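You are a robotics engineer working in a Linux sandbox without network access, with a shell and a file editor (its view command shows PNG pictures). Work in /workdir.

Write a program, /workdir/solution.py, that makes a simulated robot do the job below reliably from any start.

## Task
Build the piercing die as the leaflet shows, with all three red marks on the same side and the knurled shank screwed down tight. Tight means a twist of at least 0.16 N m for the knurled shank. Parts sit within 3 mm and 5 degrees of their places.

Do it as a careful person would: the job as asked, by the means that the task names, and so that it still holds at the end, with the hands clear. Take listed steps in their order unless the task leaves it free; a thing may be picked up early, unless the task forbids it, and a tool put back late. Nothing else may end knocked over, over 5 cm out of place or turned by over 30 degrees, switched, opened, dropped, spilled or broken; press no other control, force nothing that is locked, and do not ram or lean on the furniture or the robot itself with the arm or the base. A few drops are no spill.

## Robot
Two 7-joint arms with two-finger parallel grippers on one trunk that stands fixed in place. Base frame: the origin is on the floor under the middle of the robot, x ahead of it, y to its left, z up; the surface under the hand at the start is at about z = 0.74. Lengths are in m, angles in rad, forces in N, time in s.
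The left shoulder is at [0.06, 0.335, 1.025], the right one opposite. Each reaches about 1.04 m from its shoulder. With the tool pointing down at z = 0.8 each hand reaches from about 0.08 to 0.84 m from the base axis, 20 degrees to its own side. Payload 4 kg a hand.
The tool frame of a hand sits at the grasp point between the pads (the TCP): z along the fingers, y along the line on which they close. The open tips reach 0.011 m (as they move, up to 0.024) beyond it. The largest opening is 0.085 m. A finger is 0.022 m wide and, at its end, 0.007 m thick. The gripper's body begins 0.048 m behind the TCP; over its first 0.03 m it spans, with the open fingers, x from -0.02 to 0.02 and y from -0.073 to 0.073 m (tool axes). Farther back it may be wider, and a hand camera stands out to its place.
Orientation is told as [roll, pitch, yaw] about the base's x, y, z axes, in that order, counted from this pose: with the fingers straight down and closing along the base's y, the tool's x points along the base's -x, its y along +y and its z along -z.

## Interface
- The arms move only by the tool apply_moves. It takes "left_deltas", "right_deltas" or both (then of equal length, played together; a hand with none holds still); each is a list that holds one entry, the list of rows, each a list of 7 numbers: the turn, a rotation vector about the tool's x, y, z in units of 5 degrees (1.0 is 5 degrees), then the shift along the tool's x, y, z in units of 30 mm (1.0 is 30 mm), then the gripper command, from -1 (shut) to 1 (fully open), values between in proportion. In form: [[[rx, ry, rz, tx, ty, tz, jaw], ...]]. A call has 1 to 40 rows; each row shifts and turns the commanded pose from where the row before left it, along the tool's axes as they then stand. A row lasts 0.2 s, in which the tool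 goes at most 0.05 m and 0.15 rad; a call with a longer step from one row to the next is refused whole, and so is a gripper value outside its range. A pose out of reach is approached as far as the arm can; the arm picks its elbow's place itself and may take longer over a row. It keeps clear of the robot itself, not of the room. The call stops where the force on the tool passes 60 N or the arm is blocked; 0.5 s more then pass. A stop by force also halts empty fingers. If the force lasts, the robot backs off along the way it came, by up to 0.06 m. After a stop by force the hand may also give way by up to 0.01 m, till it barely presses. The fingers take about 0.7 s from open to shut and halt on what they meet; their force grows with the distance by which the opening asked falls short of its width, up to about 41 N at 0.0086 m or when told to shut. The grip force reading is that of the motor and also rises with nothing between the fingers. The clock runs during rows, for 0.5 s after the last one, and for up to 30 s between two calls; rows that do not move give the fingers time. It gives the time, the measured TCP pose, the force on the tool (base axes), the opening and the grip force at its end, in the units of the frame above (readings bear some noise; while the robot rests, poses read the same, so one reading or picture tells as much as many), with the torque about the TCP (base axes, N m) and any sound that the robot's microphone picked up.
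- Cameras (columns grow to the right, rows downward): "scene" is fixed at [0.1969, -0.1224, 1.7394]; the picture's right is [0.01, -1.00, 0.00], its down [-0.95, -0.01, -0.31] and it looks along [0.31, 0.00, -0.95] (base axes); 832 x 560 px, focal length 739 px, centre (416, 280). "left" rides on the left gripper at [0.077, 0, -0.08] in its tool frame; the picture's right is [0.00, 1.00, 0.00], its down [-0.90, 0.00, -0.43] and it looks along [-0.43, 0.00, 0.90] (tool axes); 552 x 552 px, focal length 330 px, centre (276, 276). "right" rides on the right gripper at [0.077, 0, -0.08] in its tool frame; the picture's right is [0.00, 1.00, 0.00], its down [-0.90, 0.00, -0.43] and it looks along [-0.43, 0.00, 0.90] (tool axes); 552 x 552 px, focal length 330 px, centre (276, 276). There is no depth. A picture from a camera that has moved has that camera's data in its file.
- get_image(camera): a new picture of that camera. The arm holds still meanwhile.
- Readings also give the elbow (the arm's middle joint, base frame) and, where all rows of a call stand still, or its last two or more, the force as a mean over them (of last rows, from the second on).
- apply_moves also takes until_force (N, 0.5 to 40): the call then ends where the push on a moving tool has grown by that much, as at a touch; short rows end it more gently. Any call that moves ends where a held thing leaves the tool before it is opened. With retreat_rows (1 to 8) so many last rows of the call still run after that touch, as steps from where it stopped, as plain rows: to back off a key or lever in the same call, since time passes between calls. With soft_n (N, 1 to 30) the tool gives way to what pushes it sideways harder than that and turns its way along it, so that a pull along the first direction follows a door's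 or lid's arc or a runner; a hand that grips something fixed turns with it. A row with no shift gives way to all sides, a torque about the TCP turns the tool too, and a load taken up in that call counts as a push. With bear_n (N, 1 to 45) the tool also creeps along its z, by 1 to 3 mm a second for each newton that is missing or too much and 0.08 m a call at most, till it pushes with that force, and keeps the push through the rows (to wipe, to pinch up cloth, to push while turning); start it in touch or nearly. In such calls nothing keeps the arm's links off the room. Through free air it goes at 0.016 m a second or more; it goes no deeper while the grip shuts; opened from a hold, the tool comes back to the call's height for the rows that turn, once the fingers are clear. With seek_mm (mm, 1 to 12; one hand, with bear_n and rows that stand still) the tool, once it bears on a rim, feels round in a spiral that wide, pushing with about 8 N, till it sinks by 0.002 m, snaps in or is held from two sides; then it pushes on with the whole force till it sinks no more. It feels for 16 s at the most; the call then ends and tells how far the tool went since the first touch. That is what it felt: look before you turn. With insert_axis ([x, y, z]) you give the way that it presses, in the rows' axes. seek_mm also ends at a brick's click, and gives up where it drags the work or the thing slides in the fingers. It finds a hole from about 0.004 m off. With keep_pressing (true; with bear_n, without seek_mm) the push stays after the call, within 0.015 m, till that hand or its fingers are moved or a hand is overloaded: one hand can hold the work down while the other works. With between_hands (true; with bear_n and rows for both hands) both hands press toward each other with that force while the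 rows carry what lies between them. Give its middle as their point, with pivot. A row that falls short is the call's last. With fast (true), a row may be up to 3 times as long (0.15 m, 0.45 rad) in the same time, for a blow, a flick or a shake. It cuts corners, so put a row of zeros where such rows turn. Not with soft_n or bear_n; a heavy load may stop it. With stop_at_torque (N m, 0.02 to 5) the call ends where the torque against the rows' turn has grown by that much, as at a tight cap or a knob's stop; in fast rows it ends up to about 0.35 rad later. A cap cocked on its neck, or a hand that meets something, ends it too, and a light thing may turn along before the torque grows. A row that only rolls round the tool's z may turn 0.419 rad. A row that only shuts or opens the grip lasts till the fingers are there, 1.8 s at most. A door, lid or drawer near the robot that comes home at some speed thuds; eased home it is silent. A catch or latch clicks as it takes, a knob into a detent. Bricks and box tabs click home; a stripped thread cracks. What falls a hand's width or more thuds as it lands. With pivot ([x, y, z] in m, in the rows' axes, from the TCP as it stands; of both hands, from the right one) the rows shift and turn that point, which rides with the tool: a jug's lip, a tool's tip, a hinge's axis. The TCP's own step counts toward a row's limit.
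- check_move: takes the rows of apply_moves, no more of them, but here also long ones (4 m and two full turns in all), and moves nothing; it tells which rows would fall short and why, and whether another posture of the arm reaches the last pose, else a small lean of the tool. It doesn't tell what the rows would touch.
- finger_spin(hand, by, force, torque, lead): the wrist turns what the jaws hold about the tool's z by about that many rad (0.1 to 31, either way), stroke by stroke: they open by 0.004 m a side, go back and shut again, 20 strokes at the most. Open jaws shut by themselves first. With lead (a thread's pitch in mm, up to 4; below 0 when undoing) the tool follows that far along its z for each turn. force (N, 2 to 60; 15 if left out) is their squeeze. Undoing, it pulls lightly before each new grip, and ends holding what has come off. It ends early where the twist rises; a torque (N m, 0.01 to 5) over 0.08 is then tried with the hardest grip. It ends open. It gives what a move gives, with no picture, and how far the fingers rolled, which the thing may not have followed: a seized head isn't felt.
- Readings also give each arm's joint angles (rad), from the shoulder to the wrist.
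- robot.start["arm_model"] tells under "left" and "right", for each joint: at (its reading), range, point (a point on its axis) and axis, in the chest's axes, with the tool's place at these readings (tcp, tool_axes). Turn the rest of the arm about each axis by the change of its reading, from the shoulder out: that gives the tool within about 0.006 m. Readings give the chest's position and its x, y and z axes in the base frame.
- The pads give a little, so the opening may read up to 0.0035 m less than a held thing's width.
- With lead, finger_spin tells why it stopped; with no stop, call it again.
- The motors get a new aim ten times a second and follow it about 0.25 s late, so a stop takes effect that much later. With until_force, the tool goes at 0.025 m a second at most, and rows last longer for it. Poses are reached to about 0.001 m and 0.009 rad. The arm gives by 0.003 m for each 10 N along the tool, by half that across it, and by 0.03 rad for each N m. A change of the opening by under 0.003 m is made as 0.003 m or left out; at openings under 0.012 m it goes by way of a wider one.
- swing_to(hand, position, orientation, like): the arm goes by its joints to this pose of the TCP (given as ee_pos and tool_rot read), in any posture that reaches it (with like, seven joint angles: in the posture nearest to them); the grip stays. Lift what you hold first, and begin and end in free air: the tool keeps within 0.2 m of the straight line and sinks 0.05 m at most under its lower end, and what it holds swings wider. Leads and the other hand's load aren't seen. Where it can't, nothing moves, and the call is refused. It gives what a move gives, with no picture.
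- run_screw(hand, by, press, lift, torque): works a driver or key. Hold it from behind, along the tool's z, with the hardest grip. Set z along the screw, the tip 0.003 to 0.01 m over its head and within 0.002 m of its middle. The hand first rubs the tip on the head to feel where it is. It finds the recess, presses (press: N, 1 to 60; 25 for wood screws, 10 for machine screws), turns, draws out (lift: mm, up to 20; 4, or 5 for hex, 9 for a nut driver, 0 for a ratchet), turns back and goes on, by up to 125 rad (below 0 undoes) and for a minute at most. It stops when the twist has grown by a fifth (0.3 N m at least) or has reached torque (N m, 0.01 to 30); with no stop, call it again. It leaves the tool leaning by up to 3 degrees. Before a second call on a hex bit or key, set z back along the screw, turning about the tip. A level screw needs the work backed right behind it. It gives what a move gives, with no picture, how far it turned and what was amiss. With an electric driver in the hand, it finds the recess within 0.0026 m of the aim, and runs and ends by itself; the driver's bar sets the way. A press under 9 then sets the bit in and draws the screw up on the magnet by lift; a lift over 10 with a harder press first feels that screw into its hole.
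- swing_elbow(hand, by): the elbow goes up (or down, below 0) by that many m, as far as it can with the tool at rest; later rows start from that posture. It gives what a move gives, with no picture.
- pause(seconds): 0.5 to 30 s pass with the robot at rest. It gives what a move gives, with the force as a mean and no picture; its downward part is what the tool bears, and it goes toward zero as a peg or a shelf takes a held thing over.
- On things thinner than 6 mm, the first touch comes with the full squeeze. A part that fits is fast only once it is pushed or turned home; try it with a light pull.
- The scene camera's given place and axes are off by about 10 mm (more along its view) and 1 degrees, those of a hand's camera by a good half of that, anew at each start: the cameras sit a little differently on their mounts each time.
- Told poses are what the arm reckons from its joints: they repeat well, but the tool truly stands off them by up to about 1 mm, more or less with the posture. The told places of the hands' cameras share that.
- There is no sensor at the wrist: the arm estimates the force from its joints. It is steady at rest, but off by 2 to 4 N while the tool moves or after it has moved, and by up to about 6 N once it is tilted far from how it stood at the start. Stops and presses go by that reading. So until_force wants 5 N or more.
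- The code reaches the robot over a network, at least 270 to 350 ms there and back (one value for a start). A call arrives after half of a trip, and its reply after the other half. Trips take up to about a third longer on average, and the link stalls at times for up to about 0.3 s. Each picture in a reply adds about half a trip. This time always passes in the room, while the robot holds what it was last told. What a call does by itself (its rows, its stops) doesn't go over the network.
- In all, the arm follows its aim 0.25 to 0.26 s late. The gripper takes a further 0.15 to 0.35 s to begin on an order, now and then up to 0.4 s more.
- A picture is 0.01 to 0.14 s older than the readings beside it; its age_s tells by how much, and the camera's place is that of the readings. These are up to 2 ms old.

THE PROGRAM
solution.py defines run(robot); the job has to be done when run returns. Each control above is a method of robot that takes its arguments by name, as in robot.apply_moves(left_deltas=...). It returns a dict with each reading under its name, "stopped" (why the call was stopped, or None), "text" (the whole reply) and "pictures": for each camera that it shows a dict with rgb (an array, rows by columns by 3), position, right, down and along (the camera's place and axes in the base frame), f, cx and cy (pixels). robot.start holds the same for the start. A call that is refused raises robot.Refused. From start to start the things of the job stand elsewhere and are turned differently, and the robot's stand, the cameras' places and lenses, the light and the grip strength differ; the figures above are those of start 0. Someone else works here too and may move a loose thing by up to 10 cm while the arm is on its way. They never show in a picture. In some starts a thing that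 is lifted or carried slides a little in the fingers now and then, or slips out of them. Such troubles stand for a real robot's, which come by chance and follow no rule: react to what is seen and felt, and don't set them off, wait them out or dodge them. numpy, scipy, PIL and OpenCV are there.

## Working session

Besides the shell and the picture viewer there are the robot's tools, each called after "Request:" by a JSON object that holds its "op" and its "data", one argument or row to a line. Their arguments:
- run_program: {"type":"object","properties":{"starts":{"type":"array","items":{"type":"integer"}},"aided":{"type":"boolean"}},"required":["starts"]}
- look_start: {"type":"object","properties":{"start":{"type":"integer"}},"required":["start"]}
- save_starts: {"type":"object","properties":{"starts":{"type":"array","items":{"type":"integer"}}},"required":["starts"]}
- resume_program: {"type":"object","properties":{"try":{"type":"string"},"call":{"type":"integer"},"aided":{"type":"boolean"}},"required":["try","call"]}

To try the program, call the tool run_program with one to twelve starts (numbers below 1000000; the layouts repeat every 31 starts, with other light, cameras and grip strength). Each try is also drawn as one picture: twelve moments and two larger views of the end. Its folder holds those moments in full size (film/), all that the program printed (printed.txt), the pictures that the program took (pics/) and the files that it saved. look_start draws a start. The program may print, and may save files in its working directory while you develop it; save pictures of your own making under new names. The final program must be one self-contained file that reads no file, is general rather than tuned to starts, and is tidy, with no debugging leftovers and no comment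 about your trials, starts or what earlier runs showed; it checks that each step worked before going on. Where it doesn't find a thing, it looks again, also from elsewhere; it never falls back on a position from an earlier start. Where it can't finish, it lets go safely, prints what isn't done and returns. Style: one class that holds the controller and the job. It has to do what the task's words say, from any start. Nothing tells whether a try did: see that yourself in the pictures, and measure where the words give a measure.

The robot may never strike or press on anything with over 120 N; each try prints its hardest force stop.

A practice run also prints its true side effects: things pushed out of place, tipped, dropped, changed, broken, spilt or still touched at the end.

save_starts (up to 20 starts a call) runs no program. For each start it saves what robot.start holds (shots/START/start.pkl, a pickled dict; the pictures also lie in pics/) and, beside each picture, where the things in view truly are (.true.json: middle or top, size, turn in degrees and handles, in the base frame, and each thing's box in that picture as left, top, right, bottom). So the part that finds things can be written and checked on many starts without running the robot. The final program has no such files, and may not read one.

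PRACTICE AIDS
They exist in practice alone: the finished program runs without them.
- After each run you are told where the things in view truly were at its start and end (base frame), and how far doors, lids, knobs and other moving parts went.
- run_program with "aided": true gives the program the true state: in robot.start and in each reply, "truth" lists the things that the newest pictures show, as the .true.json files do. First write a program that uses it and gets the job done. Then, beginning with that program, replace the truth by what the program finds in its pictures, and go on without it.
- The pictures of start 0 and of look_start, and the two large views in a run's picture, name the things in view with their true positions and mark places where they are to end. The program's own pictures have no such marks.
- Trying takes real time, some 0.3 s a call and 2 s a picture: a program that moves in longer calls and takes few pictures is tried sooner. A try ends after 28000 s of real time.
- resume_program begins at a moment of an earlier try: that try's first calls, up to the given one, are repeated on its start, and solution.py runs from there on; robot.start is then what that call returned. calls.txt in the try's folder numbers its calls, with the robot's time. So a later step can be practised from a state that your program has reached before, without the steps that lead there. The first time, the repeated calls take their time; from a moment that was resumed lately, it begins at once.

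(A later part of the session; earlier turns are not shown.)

View /workdir/dev/a.png

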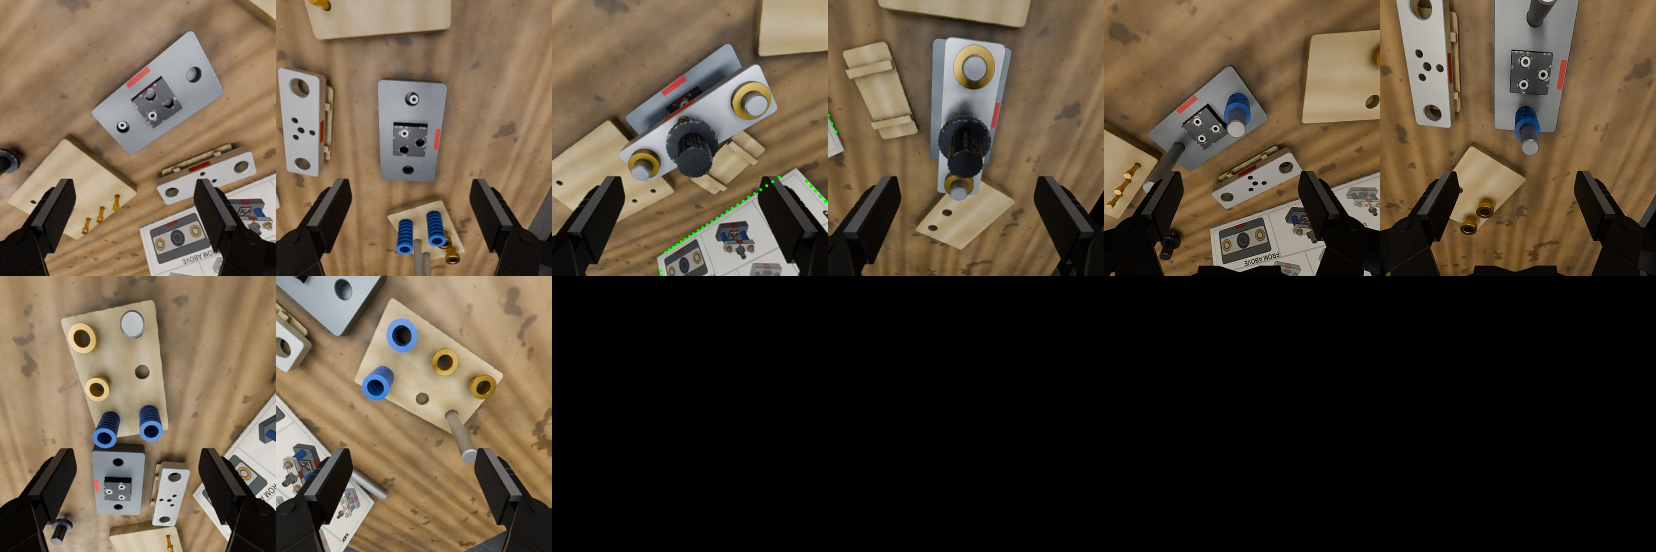

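```bash
cd /workdir && wc -l dev/vision.py dev/job.py dev/debug.py && cat dev/vision.py
```

```text
  713 dev/vision.py
  929 dev/job.py
   91 dev/debug.py
 1733 total
"""Build the piercing die of the leaflet with a two-armed robot.

Things are found by matching the edges of simple solid models to the pictures of
the hand cameras, whose mounts are calibrated on the lower die shoe. For every
part a grip is planned that reaches both the part and its seat; the part is
looked at again in the fingers, lowered under a force guard and checked by sight.

Lengths are in millimetres and angles in radians; poses are 4 x 4 matrices in the
base frame. A thing's own frame has its origin at its foot and z up, and its x
points away from the red mark.
"""
import itertools
from contextlib import suppress
from types import SimpleNamespace as Record

import cv2
import numpy as np
from numpy.linalg import inv as inverse, norm
from scipy.spatial.transform import Rotation

TABLE = 740.0
UP = np.array([0.0, 0.0, 1.0])
EASY_PLACE = np.array([480.0, 0.0, TABLE])
PILLAR_PLACES = [(0, -66), (0, 66)]
PUNCH_PLACES = [(8.5, 14.72), (8.5, -14.72), (-17, 0)]

# Least and most of log(red / blue) and of lightness, both relative to the table's.
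STEEL = (-0.9, 0.3), (-0.33, 9)
BLACK = (-0.9, 0), (-0.15, 1.1)
BLUE = (-9, 0), (-0.85, 9)
BRASS = (0.1, 0), (9, 9)
WOOD = (-0.42, 0.2), (0.5, 9)
PAPER = (-9, 0.7), (-0.42, 9)


def shape(solids, colour, holes=(), pocket=None, mark=None, overlap=12):
    """A solid is (half x, half y, bottom, top), or (radius, 0, bottom, top) if it is round.

    A hole is (x, y, z, radius), a pocket (half side, z) and a red mark (x, z).
    The fingers reach over the thing's top by the overlap.
    """
    radius, height = max(np.hypot(a, b) for a, b, _, _ in solids), solids[-1][3]
    return Record(solids=solids, colour=colour, holes=holes, pocket=pocket, mark=mark,
                  overlap=overlap, round=not solids[0][1], height=height, radius=radius,
                  size=np.hypot(radius, height / 2))


SHAPES = {
    "lower die shoe": shape([(51.2, 91.2, 0, 28)], STEEL,
                            [(x, y, 26.7, 10.25) for x, y in PILLAR_PLACES],
                            pocket=(28, 27), mark=(-45, 28)),
    "upper die shoe": shape([(26.9, 87.7, 0, 19.6)], STEEL,
                            [(x, y, z, 12.6) for x, y in PILLAR_PLACES for z in (1.1, 18.5)]
                            + [(x, y, z, 4.5) for x, y in PUNCH_PLACES for z in (0.1, 19.5)]
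                            + [(0, 0, z, 5.1) for z in (0.1, 19.5)],
                            mark=(-27, 10), overlap=20),
    "die block": shape([(26.8, 26.8, 0, 19.8)], BLACK,
                       [(x, y, z, 7.4) for x, y in PUNCH_PLACES for z in (0.1, 19.7)],
                       mark=(-27, 12)),
    "die insert": shape([(6.6, 0, 0.3, 20)], STEEL, [(0, 0, 20, 3.1), (0, 0, 0.3, 3.1)]),
    "guide pillar": shape([(9.9, 0, 1, 123)], STEEL, overlap=28),
    "die spring": shape([(16.8, 0, 0.3, 58)], BLUE, [(0, 0, 58, 10.5), (0, 0, 0.3, 10.5)],
                        overlap=20),
    "guide bush": shape([(12.3, 0, 0.6, 18), (17.5, 0, 18, 28)], BRASS,
                        [(0, 0, 28, 10.3), (0, 0, 0.6, 10.5)], overlap=13),
    "piercing punch": shape([(3, 0, 0, 14), (4.2, 0, 14, 42), (6.25, 0, 42, 52)], BRASS, overlap=14),
    "knurled shank": shape([(4, 0, 0, 18.5), (24.7, 0, 18.5, 26), (13.7, 0, 26, 57.6)], BLACK,
                           overlap=22),
    "pillar board": shape([(64.8, 99.8, 0, 19.7)], WOOD, [(34, y, 19.7, 10.7) for y in (10, 70)]),
    "punch board": shape([(89.7, 104.8, 0, 23.7)], WOOD, [(-50, -62, 23.7, 5.3)]),
    "shoe rest": shape([(32, 70, 0, 6)], WOOD, overlap=4.5),
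    "rest rail": shape([(32, 6, 0, 14)], WOOD),
    "leaflet": shape([(149, 210, 0, 12)], PAPER),
}

# How the kit is laid out: kind and foot in the frame of the board.
KITS = {
    "pillar board": [("guide pillar", (34, y, 4)) for y in (10, 70)]
    + [("die spring", (x, -62, 20)) for x in (34, -34)]
    + [("guide bush", (-34, y, 20)) for y in (2, 70)],
    "punch board": [("die block", (-50, 55, 24))]
    + [("die insert", (16, y, 24)) for y in (70, 22, -26)]
    + [("piercing punch", (64, y, 4)) for y in (70, 22, -26)],
    "shoe rest": [("rest rail", (0, y, 6)) for y in (-40, 40)],
}
REST_HEIGHT, LEAFLET_SLOPE = 20, np.pi / 3


def step_of(on, places, foot, depth, drops):
    """Where a part's foot belongs on its carrier, how far it is guided on its way down,
    and how much of that it may slide by itself."""
    return Record(on=on, places=places, foot=foot, depth=depth, drops=drops)


# The leaflet's steps in their order.
STEPS = {
    "die block": step_of("lower die shoe", [(0, 0)], 22, 6, [0]),
    "die insert": step_of("die block", PUNCH_PLACES, 0, 20, [13, 16]),
    "guide pillar": step_of("lower die shoe", PILLAR_PLACES, 6, 22, [0]),
    "die spring": step_of("guide pillar", [(0, 0)], 22, 102, [0, 25]),
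    "upper die shoe": step_of("lower die shoe", [(0, 0)], 86, 44, [0]),
    "guide bush": step_of("guide pillar", [(0, 0)], 82, 42, [5, 14, 24]),
    "piercing punch": step_of("upper die shoe", PUNCH_PLACES, -22, 42, [6, 20]),
    "knurled shank": step_of("upper die shoe", [(0, 0)], 18, 2, [0]),
}
THREAD_PITCH, THREAD_LENGTH, TORQUE = 1.5, 6, 0.24

SIDES = {"left": 1, "right": -1}
SHOULDER, UPPER_ARM, FOREARM, WRIST_TO_TOOL = (60, 335, 1025), 421, 314, 309.5
CAMERA = (77, 0, -80)
OPEN, HOVER = 85.0, 45.0
ATTEMPTS = 16
POKES = [(0, 0), (0, 0), (1.5, 0), (-1.5, 0), (0, 1.5), (0, -1.5)]
CALIBRATION_VIEWS = [(-1.5, 170, (0, 0)), (-0.5, 110, (0, 25)), (0.4, 170, (40, -50)),
                     (1.6, 110, (10, 0))]


# ---------------------------------------------------------------- geometry

def turn(x=0.0, y=0.0, z=0.0):
    """The pose that turns by a rotation vector."""
    pose = np.eye(4)
    pose[:3, :3] = cv2.Rodrigues(np.array([x, y, z], float))[0]
    return pose


def shift(x=0.0, y=0.0, z=0.0):
    pose = np.eye(4)
    pose[:3, 3] = x, y, z
    return pose


def shifts(way, lengths):
    return np.array([shift(*way * length) for length in lengths])


def nudge(values):
    """The motion for three shifts and a rotation vector."""
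    return shift(*values[:3]) @ turn(*values[3:])


def apply(pose, points):
    return np.asarray(points, float) @ pose[:3, :3].T + pose[:3, 3]


def rotation_of(pose):
    return Rotation.from_matrix(pose[:3, :3]).as_rotvec()


def yaw_of(pose):
    return np.arctan2(pose[1, 0] - pose[0, 1], pose[0, 0] + pose[1, 1])


def tilt_of(pose):
    return np.arccos(np.clip(pose[2, 2], -1, 1))


def is_near(pose, other, distance, angle):
    error = inverse(pose) @ other
    return norm(error[:3, 3]) < distance and norm(rotation_of(error)) < angle


def wrapped(angle):
    return (angle + np.pi) % (2 * np.pi) - np.pi


def unit(vectors):
    return vectors / (norm(vectors, axis=-1, keepdims=True) + 1e-12)


def grid_around(centre, radius, step):
    ticks = np.arange(-radius, radius + step, step)
    return np.stack(np.meshgrid(ticks, ticks), -1).reshape(-1, 2) + np.asarray(centre)[:2]


def thing(kind, pose, carrier=None):
    """A thing in the room; it moves along with its carrier.

    While it is doubted it has to be looked for, first at its likely poses.
    """
    return Record(kind=kind, shape=SHAPES[kind], pose=pose, carrier=carrier,
                  home=pose, last_held=None, doubted=False, likely=[])


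def kit_on(carrier):
    return [thing(kind, carrier.pose @ shift(*at), carrier) for kind, at in KITS.get(carrier.kind, ())]


def middle(item):
    return item.pose[:3, 3] + item.pose[:3, 2] * item.shape.height / 2


def without(items, *others):
    return [item for item in items if not any(item is other for other in others)]


def distance_to(item, points):
    """Signed distance of points from a thing's solids."""
    x, y, z = apply(inverse(item.pose), points).T
    nearest = np.inf
    for a, b, bottom, top in item.shape.solids:
        sides = [abs(x) - a, abs(y) - b] if b else [np.hypot(x, y) - a]
        over = np.array(sides + [np.maximum(bottom - z, z - top)])
        distance = norm(np.maximum(over, 0), axis=0) + np.minimum(over.max(0), 0)
        nearest = np.minimum(nearest, distance)
    return nearest


def hidden_by(item, points, eye):
    """Which points have one of the thing's solids between them and the eye."""
    start = (points - item.pose[:3, 3]) @ item.pose[:3, :3]
    ray = unit((eye - points) @ item.pose[:3, :3] + 1e-9)
    hidden = np.zeros(len(start), bool)
    for a, b, bottom, top in item.shape.solids:
        low = (np.array([-a, -b, bottom]) + 0.3 - start) / ray
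        high = (np.array([a, b, top]) - 0.3 - start) / ray
        enter, leave = np.minimum(low, high), np.maximum(low, high)
        if not b:
            square = (ray[:, :2] ** 2).sum(1)
            mid = -(ray * start)[:, :2].sum(1) / square
            half = mid ** 2 - ((start[:, :2] ** 2).sum(1) - (a - 0.3) ** 2) / square
            half = np.sqrt(np.maximum(half, 0))
            enter[:, :2], leave[:, :2] = (mid - half)[:, None], (mid + half)[:, None]
        hidden |= np.maximum(enter.max(1), 3) < leave.min(1)
    return hidden


def in_sight(points, eye, items):
    """Which points none of the things hides from the eye."""
    seen, rays = np.ones(len(points), bool), unit(points - eye)
    for item in items:
        way = middle(item) - eye
        if (way @ way - (rays @ way) ** 2 < item.shape.size ** 2).any():
            seen &= ~hidden_by(item, points, eye)
    return seen


def circle_edge(x, y, z, radius):
    """Edge samples are rows of a point and the stretch of edge that it stands for."""
    angle, step = np.linspace(0, 2 * np.pi, int(14 + 1.5 * radius), endpoint=False, retstep=True)
    cos, sin = radius * np.cos(angle), radius * np.sin(angle)
    return np.array([x + cos, y + sin, z + 0 * angle, -step * sin, step * cos, 0 * angle]).T


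def line_edge(start, end):
    way = np.subtract(end, start)
    count = int(np.clip(norm(way) / 2, 2, 24))
    along = (np.arange(count)[:, None] + 0.5) / count
    return np.hstack([start + along * way, np.tile(way / count, (count, 1))])


def rectangle_edges(a, b, z):
    trim = 0.12 * b
    return ([line_edge((s * a, trim - b, z), (s * a, b - trim, z)) for s in (-1, 1)]
            + [line_edge((trim - a, s * b, z), (a - trim, s * b, z)) for s in (-1, 1)])


def outline(item, eye, others=()):
    """The thing's edges as seen from the eye: points, stretches and how clearly each shows.

    Edges with the thing itself on both sides count little, as they often lack contrast.
    """
    local_eye = (eye - item.pose[:3, 3]) @ item.pose[:3, :3]
    edges = [circle_edge(*hole) for hole in item.shape.holes]
    if item.shape.pocket:
        side, z = item.shape.pocket
        edges += rectangle_edges(side, side, z)
    openings = sum(map(len, edges))
    for a, b, bottom, top in item.shape.solids:
        if b:
            edges += rectangle_edges(a, b, top)
            edges += rectangle_edges(a, b, bottom) if tilt_of(item.pose) > 0.1 else []
            continue
        edges += [circle_edge(0, 0, bottom, a), circle_edge(0, 0, top, a)]
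        if norm(local_eye[:2]) > 1.5 * a:
            bearing = np.arctan2(local_eye[1], local_eye[0])
            for side in (-1, 1):
                angle = bearing + side * np.arccos(a / norm(local_eye[:2]))
                x, y = a * np.cos(angle), a * np.sin(angle)
                edges.append(line_edge((x, y, bottom), (x, y, top)))
    edges = np.vstack(edges)
    points, stretches = apply(item.pose, edges[:, :3]), edges[:, 3:] @ item.pose[:3, :3].T
    behind, aside = 3 * points - 2 * eye, 3.5 * unit(np.cross(points - eye, stretches))
    inner = hidden_by(item, behind + aside, eye) & hidden_by(item, behind - aside, eye)
    inner[:openings] = False
    seen = in_sight(points, eye, [item] + without(others, item))
    return points[seen], stretches[seen], np.where(inner, 0.2, 1.0)[seen]


def outlines(items, eye, others):
    return [np.concatenate(column) for column in zip(*(outline(item, eye, others) for item in items))]


def surface(item, scale=1.0):
    """Points all over a thing's surface, or so much nearer to its axis."""
    edges = []
    for a, b, bottom, top in item.shape.solids:
        for z in np.linspace(bottom, top, 2 + int((top - bottom) / 15)):
            edges += (rectangle_edges(a, b, z) + [line_edge((0, -b, z), (0, b, z))] if b
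                      else [circle_edge(0, 0, z, a)])
    return apply(item.pose, np.vstack([edge[::2, :3] for edge in edges]) * (scale, scale, 1))


def surface_balls(item):
    return np.pad(surface(item), [(0, 0), (0, 1)])


def laid(kind, attitude):
    """The pose of a thing turned so, on the plane z = 0 with its middle over the origin."""
    item = thing(kind, attitude)
    lift = -surface(item)[:, 2].min() if tilt_of(attitude) > 0.001 else 0
    return shift(*-middle(item)[:2], lift) @ attitude


def resting_poses(kind):
    """The ways in which a thing lies on level ground, upright first."""
    form, tilts = SHAPES[kind], {0.0}
    if not form.round:
        sides = [turn(*tilt * axis) for axis in np.eye(3)[:2] for tilt in (np.pi / 2, -np.pi / 2)]
        return [laid(kind, attitude) for attitude in [turn()] + sides * (kind in STEPS)]
    rims = [(s * a, z) for a, _, *ends in form.solids for z in ends for s in (-1, 1)]
    hull = cv2.convexHull(np.float32(rims))[:, 0]
    sides = np.float64(np.roll(hull, -1, axis=0) - hull)
    tilts |= {round(abs(np.arctan2(dz, dr)), 4) for dr, dz in sides if np.hypot(dr, dz) > 16}
    return [laid(kind, turn(y=tilt)) for tilt in sorted(tilts) if tilt < 3 or len(form.solids) > 1]


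def fallen_poses(kind):
    """The usual ways for a thing to lie, and the rarer ones: on edge or leaning on something."""
    resting = resting_poses(kind)
    if SHAPES[kind].round:
        return resting, [laid(kind, turn(y=tilt)) for tilt in (0.4, 1.0, 2.3)]
    return resting[:1], resting[1::2] + [laid(kind, turn(*tilt * axis)) for axis in np.eye(3)[:2]
                                         for tilt in (-1.2, -0.8, -0.35, 0.35, 0.8) if kind in STEPS]


def like_poses(kind, pose, spins=24):
    """All poses in which a part looks as it does in this one."""
    form = SHAPES[kind]
    if not form.round:
        return pose[None]
    poses = np.array([pose @ turn(z=2 * np.pi * k / spins) for k in range(spins)])
    if len(form.solids) == 1:
        poses = np.vstack([poses, poses @ shift(z=sum(form.solids[0][2:])) @ turn(x=np.pi)])
    return poses


# ---------------------------------------------------------------- pictures

def make_view(picture, mount, blinds=()):
    """A picture with its camera; blinds are things that hide a part of it."""
    told = shift(*np.multiply(picture["position"], 1000))
    axes = np.c_[picture["right"], picture["down"], picture["along"]]
    told[:3, :3] = Rotation.from_matrix(axes).as_matrix()
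    lens = np.array([[picture["f"], 0, picture["cx"] - 0.5],
                     [0, picture["f"], picture["cy"] - 0.5], [0, 0, 1]])
< truncated lines 362-425 >
... across
    strength = np.clip((peaks[best] - 0.5) / 1.5, 0, 1) * sample(view.fresh, found[None])[0]
    return Record(points=points, across=across / closeness ** 2, found=found, lengths=lengths,
                  strength=strength)


def support(view, items, scene):
    """The share of the things' visible outline that the picture bears out."""
    match = match_edges(view, items, scene, 1.5)
    return float(match.strength @ match.lengths / max(match.lengths.sum(), 30)) if match else 0.0


def evidence(view, item, scene):
    """The length of a thing's outline that the picture bears out, less that which it lacks."""
    match = match_edges(view, [item], scene, 1.25)
    return float((2 * match.strength - 1) @ match.lengths) if match else 0.0


def has_colour(values, colour):
    return ((values >= colour[0]) & (values <= colour[1])).all(-1)


def colour_share(view, points, scene, colour):
    pixels = visible_pixels(view, points, scene)
    return has_colour(sample(view.colour, pixels[None]), colour).mean() if len(pixels) else 1.0


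def likeness(view, items, scene):
    """From 0 to 1, how well outline and colour show the things where they are thought to be."""
    main = items[0]
    colour = colour_share(view, surface(main, 0.75), without(scene, main), main.shape.colour)
    return support(view, items, scene) * min(1.0, 0.85 + colour)


def mark_share(view, item, scene):
    """How much of the thing's red mark shows in its place."""
    x, z = item.shape.mark
    pixels = visible_pixels(view, apply(item.pose, line_edge((x, -12, z), (x, 12, z))[:, :3]),
                            scene + [item])
    if not len(pixels):
        return 0.0
    _, red, yellow = sample(view.lab, pixels[None])[0].T
    return np.mean((red > 10) & (red > 0.6 * yellow))


def solve(misfit, values, spread, matches, scale):
    """Robust least squares on edge misfits, held near zero by the values' spread."""
    spread = np.maximum(spread, 1e-6)
    trust = np.concatenate([match.strength * np.minimum(match.lengths / 6, 0.6) for match in matches])
    for _ in range(3):
        error = misfit(values)
        slope = np.array([misfit(values + step) - error for step in np.diag(spread * 1e-3)]).T * 1e3
        weight = trust / (1 + (error / scale) ** 2)
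        matrix = slope.T @ (weight[:, None] * slope) + np.eye(len(values))
        pull = slope.T @ (weight * error) + values / spread
        values = values - spread * np.linalg.solve(matrix, pull)
    return values


def misfit_of(view, match, motion):
    return ((project(view, apply(motion, match.points)) - match.found) * match.across).sum(1)


def refine(views, items, scene, spread, frame=None, reaches=(6, 4, 2.5, 1.5)):
    """Move things as one body onto the pictures' edges, and return their likeness.

    spread tells how far they may shift along and turn about the frame's axes.
    """
    frame = shift(*middle(items[0])) if frame is None else frame
    values = np.zeros(6)
    for reach in reaches:
        pairs = [(view, match) for view in views if (match := match_edges(view, items, scene, reach))]
        if not pairs:
            return 0.0
        undo = inverse(frame @ nudge(values))
        values = solve(lambda v: np.concatenate([misfit_of(*pair, frame @ nudge(v) @ undo)
                                                 for pair in pairs]),
                       values, spread, [match for _, match in pairs], max(0.5, reach / 3))
        for item in items:
            item.pose = frame @ nudge(values) @ undo @ item.pose
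    return min(likeness(view, items, scene) for view in views)


def turned_to_mark(views, item, pose, scene):
    """Of a marked plate's like turns about a pose, the one that its holes and mark bear out.

    Its two faces look alike, so a fallen plate is taken to have rolled the easiest way.
    """
    def nearness(other):
        return np.diag(inverse(before) @ other.pose)[:3] @ (1, b / a, 1.5)

    def merit(other):
        return 0.003 * nearness(other) + sum(
            support(view, [other], scene) + 0.2 * mark_share(view, other, scene) for view in views)

    a, b, _, top = item.shape.solids[0]
    before, faces = item.pose, [pose]
    if item.last_held is not None:
        before, faces = item.last_held, [pose, pose @ shift(z=top) @ turn(x=np.pi)]
    angles = np.arange(0, 6, np.pi / 2 if a == b else np.pi)
    best = [max((thing(item.kind, face @ turn(z=angle)) for angle in angles), key=merit) for face in faces]
    return max(best, key=nearness).pose


def find_leaflet(views, scene):
    """The leaflet on its stand, told by its paper and the wood before and beside it; or None."""
    form = SHAPES["leaflet"]
    a, b, _, thickness = form.solids[0]
    stand = turn(y=-LEAFLET_SLOPE) @ shift(a, 0, -thickness)
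    across = np.outer((-1, 1), (30, 90, 150, b - 20, b - 5)).ravel()
    paper = apply(stand, [(up - a, y, thickness) for up in (4, 12, 30, 100, 200) for y in across])
    wood = ([(-x, y, 0) for x in (4, 12, 30) for y in across]
            + [(x, side * (b + y), 0) for x in (0, 30, 60) for y in (20, 80) for side in (-1, 1)])
    places = np.pad(grid_around((900, 0), 400, 8), [(0, 0), (0, 1)], constant_values=TABLE)
    fits = []
    for yaw in np.arange(-0.6, 0.61, 0.03):
        score = 0
        for view, (points, colour) in itertools.product(views, ((paper, PAPER), (wood, WOOD))):
            points = (places[:, None] + apply(turn(z=yaw), points)).reshape(-1, 3)
            pixels = project(view, points).reshape(len(places), -1, 2)
            votes = np.where(has_colour(sample(view.colour, pixels), colour), 1, -1.5)
            score += (votes * in_picture(view, points).reshape(votes.shape)).sum(1)
        fits.append((score.max(), shift(*places[score.argmax()]) @ turn(z=yaw) @ stand))
    leaflet = thing("leaflet", max(fits, key=lambda fit: fit[0])[1])
    shares = [colour_share(view, surface(leaflet, 0.9), scene, PAPER) for view in views]
    return leaflet if min(shares) > 0.5 else None


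def fit_mount(sightings, scene):
    """The camera mount by which several (view, thing) show one thing on the table, and its pose."""
    matches = [match_edges(view, [item], scene, 1.5) for view, item in sightings]
    first = sightings[0][1].pose

    def pose_of(values):
        return shift(*first[:2, 3] + values[6:8], TABLE) @ turn(z=yaw_of(first) + values[8])

    def misfit(values):
        return np.concatenate([
            misfit_of(Record(pose=view.told @ nudge(values[:6]), lens=view.lens), match,
                      pose_of(values) @ inverse(item.pose))
            for (view, item), match in zip(sightings, matches)])

    values = np.zeros(9)
    for scale in (50, 3, 0.7):
        values = solve(misfit, values, [8, 8, 8, 0.012, 0.012, 0.012, 20, 20, 0.1], matches, scale)
    return Record(mount=nudge(values[:6]), pose=pose_of(values), misfit=np.mean(abs(misfit(values))))


def plan_view(view, slack):
    """The picture's edges, sorted by direction, as if the camera looked straight down."""
    focal, half = view.lens[0, 0], 450
    axis = view.pose[:3, 2]
    corner = np.clip(focal * axis[:2] / -axis[2], -1.2 * focal, 1.2 * focal) - half
    rays = np.array([[1, 0, corner[0]], [0, 1, corner[1]], [0, 0, -focal]])
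    warp = view.lens @ view.pose[:3, :3].T @ rays

    def warped(image):
        return cv2.warpPerspective(image, warp, (2 * half, 2 * half),
                                   flags=cv2.INTER_LINEAR | cv2.WARP_INVERSE_MAP)

    lab = warped(view.lab)
    valid = cv2.erode(np.floor(warped(np.ones_like(view.fresh)) + 0.01), np.ones((5, 5)))
    dx, dy = cv2.Sobel(lab, -1, 1, 0) / 8, cv2.Sobel(lab, -1, 0, 1) / 8
    xx, xy, yy = (np.einsum("ijk,ijk->ij", a, b) for a, b in ((dx, dx), (dx, dy), (dy, dy)))
    size = np.hypot(xx - yy, 2 * xy)
    strength = valid * warped(view.fresh) / (size + 6)
    disc = cv2.getStructuringElement(cv2.MORPH_ELLIPSE, (2 * slack + 1,) * 2)
    edges = []
    for angle in np.float32(np.arange(12) * np.pi / 6):
        agree = (yy - xx) * np.cos(angle) - 2 * xy * np.sin(angle)
        layer = cv2.dilate(strength * np.maximum(agree - 0.6 * size, 0) / 0.4, disc)
        edges.append(np.pad(cv2.GaussianBlur(layer, (0, 0), 0.7 * slack)[1:-1, 1:-1], 1))
    return Record(focal=focal, corner=corner, edges=np.array(edges))


def levels_under(kind, grid, scene, eye):
    """The levels on which a thing could rest, each with its places of the grid."""
    def at(level):
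        return np.c_[grid, np.full(len(grid), level)]

    grid = grid[in_sight(at(TABLE + 10), eye, [item for item in scene if item.kind == "leaflet"])]
    levels, bare = [], np.ones(len(grid), bool)
    for plate in scene:
        if kind in STEPS and not plate.shape.round and tilt_of(plate.pose) < 0.05:
            over = distance_to(plate, at(middle(plate)[2])) < 0
            levels.append((plate.pose[2, 3] + round(plate.shape.height), grid[over]))
            bare &= ~over
    if kind == "upper die shoe":
        levels.append((TABLE + REST_HEIGHT, grid))
        for pillar in [item for item in scene if item.kind == "guide pillar" and item.last_held is not None][:1]:
            near = distance_to(pillar, at(middle(pillar)[2])) < 100
            levels += [(pillar.pose[2, 3] + share * pillar.shape.height, grid[near]) for share in (0.7, 1)]
    return [level for level in levels + [(TABLE, grid[bare])] if len(level[1])]


def rough_poses(view, group, attitudes, scene, centre, radius):
    """Poses near the centre at which the outline of group(pose), seen from above, fits best."""
    kind = group(np.eye(4))[0].kind
    form, eye = SHAPES[kind], view.pose[:3, 3]
    step = np.clip(form.radius / 12, 1.5, 5)
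    zoom = view.lens[0, 0] / (eye[2] - TABLE)
    flat = plan_view(view, int(np.clip(round(0.7 * step * zoom), 1, 6)))

    def cells(points, places):
        scale = np.float32(flat.focal / np.maximum(eye[2] - points[:, 2], 20))
        return tuple(np.clip(np.float32(points[:, k] - eye[k]) * scale + places[:, k, None] * scale
                             - np.float32(flat.corner[k] - 0.5), 0, len(flat.edges[0]) - 1).astype(np.int32)
                     for k in (1, 0))

    busy = np.min([cv2.dilate(layer, np.ones((int(2.4 * form.size * zoom),) * 2))
                   for layer in np.max(flat.edges.reshape(2, 6, *flat.edges.shape[1:]), 1)], 0) > 0.45
    grid = np.float32(grid_around(centre, radius, step))
    found = []
    for attitude, (level, places) in itertools.product(attitudes, levels_under(kind, grid, scene, eye)):
        places = places[busy[cells(middle(group(shift(z=level) @ attitude)[0])[None], places)][:, 0]]
        spins = 1 if form.round and abs(attitude[2, 2]) > 0.999 else np.clip(3 * form.size // step, 24, 72)
        for yaw in np.arange(spins if len(places) else 0) * 2 * np.pi / spins:
            items = group(shift(z=level) @ turn(z=yaw) @ attitude)
            points, stretches, weights = outlines(items, UP * (level + 2000), items)
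            run = np.cumsum(weights * norm(stretches[:, :2], axis=1) ** 0.5)
            layer = np.int32(np.rint(np.arctan2(stretches[:, 1], stretches[:, 0]) * 12 / np.pi)) % 12
            short_list = places
            for count, kept in ((11, 1500), (80, 100)):
                chosen = np.searchsorted(run, (np.arange(count) + 0.5) / count * run[-1])
                scores = flat.edges[(layer[chosen], *cells(points[chosen], short_list))].mean(1)
                order = np.argsort(-scores)[:kept]
                short_list, scores = short_list[order], scores[order]
            for _ in range(3):
                best = scores.argmax()
                found.append((float(scores[best]), shift(*short_list[best]) @ items[0].pose))
                scores[norm(short_list - short_list[best], axis=1) < 10] = 0
    poses = []
    for score, pose in sorted(found, key=lambda entry: -entry[0])[:200]:
        if score > 0.25 and not any(is_near(pose, other, 10, 0.3) for other in poses):
            poses.append(pose)
            yield pose


def plausibility(view, item, scene):
    """Less than 1 for a thing that is mostly hidden or not surrounded by wood."""
    points = outline(item, view.pose[:3, 3])[0]
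    seen = len(visible_pixels(view, points, without(scene, item))) / max(len(points), 1)
    ring = circle_edge(*middle(item)[:2], TABLE, item.shape.size + 25)[:, :3]
    return min(1.0, 0.5 + seen) * min(1.0, 0.6 + colour_share(view, ring, scene, WOOD))


def is_borne(item, scene):
    """Whether a thing touches the table or another thing, as it must, and is not sunk in it."""
    def heights(points):
        return np.min([points[:, 2] - TABLE] + [distance_to(other, points) for other in scene], axis=0)

    return (heights(surface(item)).min() < 4 and surface(item)[:, 2].min() > TABLE - 4
            and np.mean(heights(surface(item, 0.7)) < -1.5) < 0.4)


def search(views, family, scene, centre, radius):
    """Poses at which pictures show a thing with what it carries, as (quality, pose), best first."""
    def group(pose):
        return [thing(item.kind, pose @ inverse(family[0].pose) @ item.pose) for item in family]

    def fitted(pose, some_views, spread):
        items = group(pose)
        refine(some_views, items, scene + items, spread, reaches=(9, 6, 4, 2.5, 1.5)[small:])
        return items

    def rated(items, some_views, doubt=0.0):
        shares = [likeness(view, items, scene + items) for view in some_views]
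        if small and min(shares) > 0.4:
            shares = [likeness(discounting(view, scene, items), items, scene + items) for view in some_views]
        quality = min(np.mean(shares), min(shares) + 0.08)
        quality *= max(plausibility(view, items[0], scene + items) for view in some_views)
        if len(some_views) > 1 and not is_borne(items[0], scene):
            doubt += 0.2
        return quality - doubt, items[0].pose

    kind, small = family[0].kind, family[0].shape.round
    lean = 0.3 if kind in STEPS else 0.03
    level, free = (5, 5, 0, 0, 0, 0.1), (12, 12, 12, lean, lean, 0.1)
    hits, (usual, rare) = [], fallen_poses(kind)
    for attitudes, view in itertools.product((usual, rare), views[::-1]):
        if not attitudes or any(quality > 0.85 for quality, _ in hits):
            break
        rough = discounting(view, scene) if small else view
        for pose in itertools.islice(rough_poses(rough, group, attitudes, scene, centre, radius), 14):
            if attitudes is usual:
                hits.append(rated(fitted(pose, views, level), views))
                if hits[-1][0] > 0.95:
                    break
                if small and abs(pose[2, 2]) < 0.9 and view is views[-1]:  # it may still have been rolling
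                    hits.append(rated(fitted(pose, [view], level), [view], 0.12))
            items = fitted(pose, [view], free)
            if likeness(view, items, scene + items) > 0.5:
                hits.append(rated(fitted(items[0].pose, views, free), views, 0.05))
    return sorted(hits, key=lambda hit: -hit[0])
```

```bash
cd /workdir && sed -n 355,430p dev/vision.py
```

```text
    lens = np.array([[picture["f"], 0, picture["cx"] - 0.5],
                     [0, picture["f"], picture["cy"] - 0.5], [0, 0, 1]])
    rgb = cv2.GaussianBlur(np.asarray(picture["rgb"], np.float32) / 255, (0, 0), 0.8)
    lab = cv2.cvtColor(rgb, cv2.COLOR_RGB2Lab) * np.float32([1, 1, 1.4])
    light = lab[..., 0] / max(np.median(lab[..., 0]), 1)
    tint = np.log((rgb[..., 0] + 0.04) / (rgb[..., 2] + 0.04))
    tint -= np.percentile(tint[light >= 0.4 * np.median(light)], 75)
    return Record(told=told, pose=told @ mount, lens=lens, lab=lab, blinds=list(blinds),
                  colour=np.dstack([tint, light]), fresh=np.ones_like(tint))


def project(view, points):
    rays = (points - view.pose[:3, 3]) @ view.pose[:3, :3] @ view.lens.T
    return rays[:, :2] / np.maximum(rays[:, 2:], 1)


def sample(image, pixels):
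    pixels = np.float32(pixels)
    return cv2.remap(image, pixels[..., 0], pixels[..., 1], cv2.INTER_CUBIC,
                     borderMode=cv2.BORDER_REPLICATE)


def in_picture(view, points):
    pixels = project(view, points)
    return ((pixels > 4) & (pixels < np.array(view.lab.shape[1::-1]) - 5)).all(1)


def visible_pixels(view, points, scene):
    """Where those of the points that the camera can see lie in its picture."""
    seen = in_picture(view, points) & in_sight(points, view.pose[:3, 3], scene + view.blinds)
    return project(view, points[seen])


def discounting(view, scene, cover=()):
    """The view in which the edges of known things count little, unless they are covered."""
    points, stretches, _ = outlines(scene, view.pose[:3, 3], [*scene, *cover])
    inside = in_picture(view, points)
    ends = [project(view, (points + side * stretches)[inside]) for side in (-0.5, 0.5)]
    fresh = cv2.polylines(view.fresh.copy(), np.int32(np.rint(np.stack(ends, 1))), False, 0.3, 3)
    return Record(**{**vars(view), "fresh": fresh})


def match_edges(view, items, scene, reach):
    """For each visible model edge, the picture's edge within so many pixels across it."""
    edges = outlines(items, view.pose[:3, 3], scene + view.blinds)
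    inside = in_picture(view, edges[0])
    if inside.sum() < 8:
        return None
    points, stretches, weights = (column[inside] for column in edges)
    pixels = project(view, points)
    along = project(view, points + stretches) - pixels
    closeness = np.maximum(1, 150 / norm(points - view.pose[:3, 3], axis=1, keepdims=True))
    lengths, along = weights * norm(along / closeness, axis=1), unit(along) * closeness
    across = along[:, ::-1] * (-1, 1)
    steps = np.arange(-reach - 0.75, reach + 0.8, 0.25)
    track = pixels[:, None] + steps[:, None] * across[:, None]
    lanes = [sample(view.lab, track + k * along[:, None]) for k in (-1.25, 0, 1.25)]
    profile = sum(lanes) / 3
    slope = norm(profile[:, 4:] - profile[:, :-4], axis=2)
    askew = norm(lanes[2] - lanes[0], axis=2)[:, 3:-3] / 2.5
    before, here, after, steps = slope[:, :-2], slope[:, 1:-1], slope[:, 2:], steps[3:-3]
    peaks = np.where((here >= before) & (here >= after), np.maximum(here - 1.5 * askew, 0), 0)
    best = np.arange(len(points)), (np.sqrt(peaks) * np.exp(-0.4 * (steps / reach) ** 2)).argmax(1)
    bend = np.minimum(before[best] - 2 * here[best] + after[best], -1e-6)
    offset = steps[best[1]] + np.clip(0.125 * (before[best] - after[best]) / bend, -0.2, 0.2)
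    found = pixels + offset[:, None] * across
    strength = np.clip((peaks[best] - 0.5) / 1.5, 0, 1) * sample(view.fresh, found[None])[0]
    return Record(points=points, across=across / closeness ** 2, found=found, lengths=lengths,
                  strength=strength)


def support(view, items, scene):
    """The share of the things' visible outline that the picture bears out."""
    match = match_edges(view, items, scene, 1.5)
    return float(match.strength @ match.lengths / max(match.lengths.sum(), 30)) if match else 0.0
```

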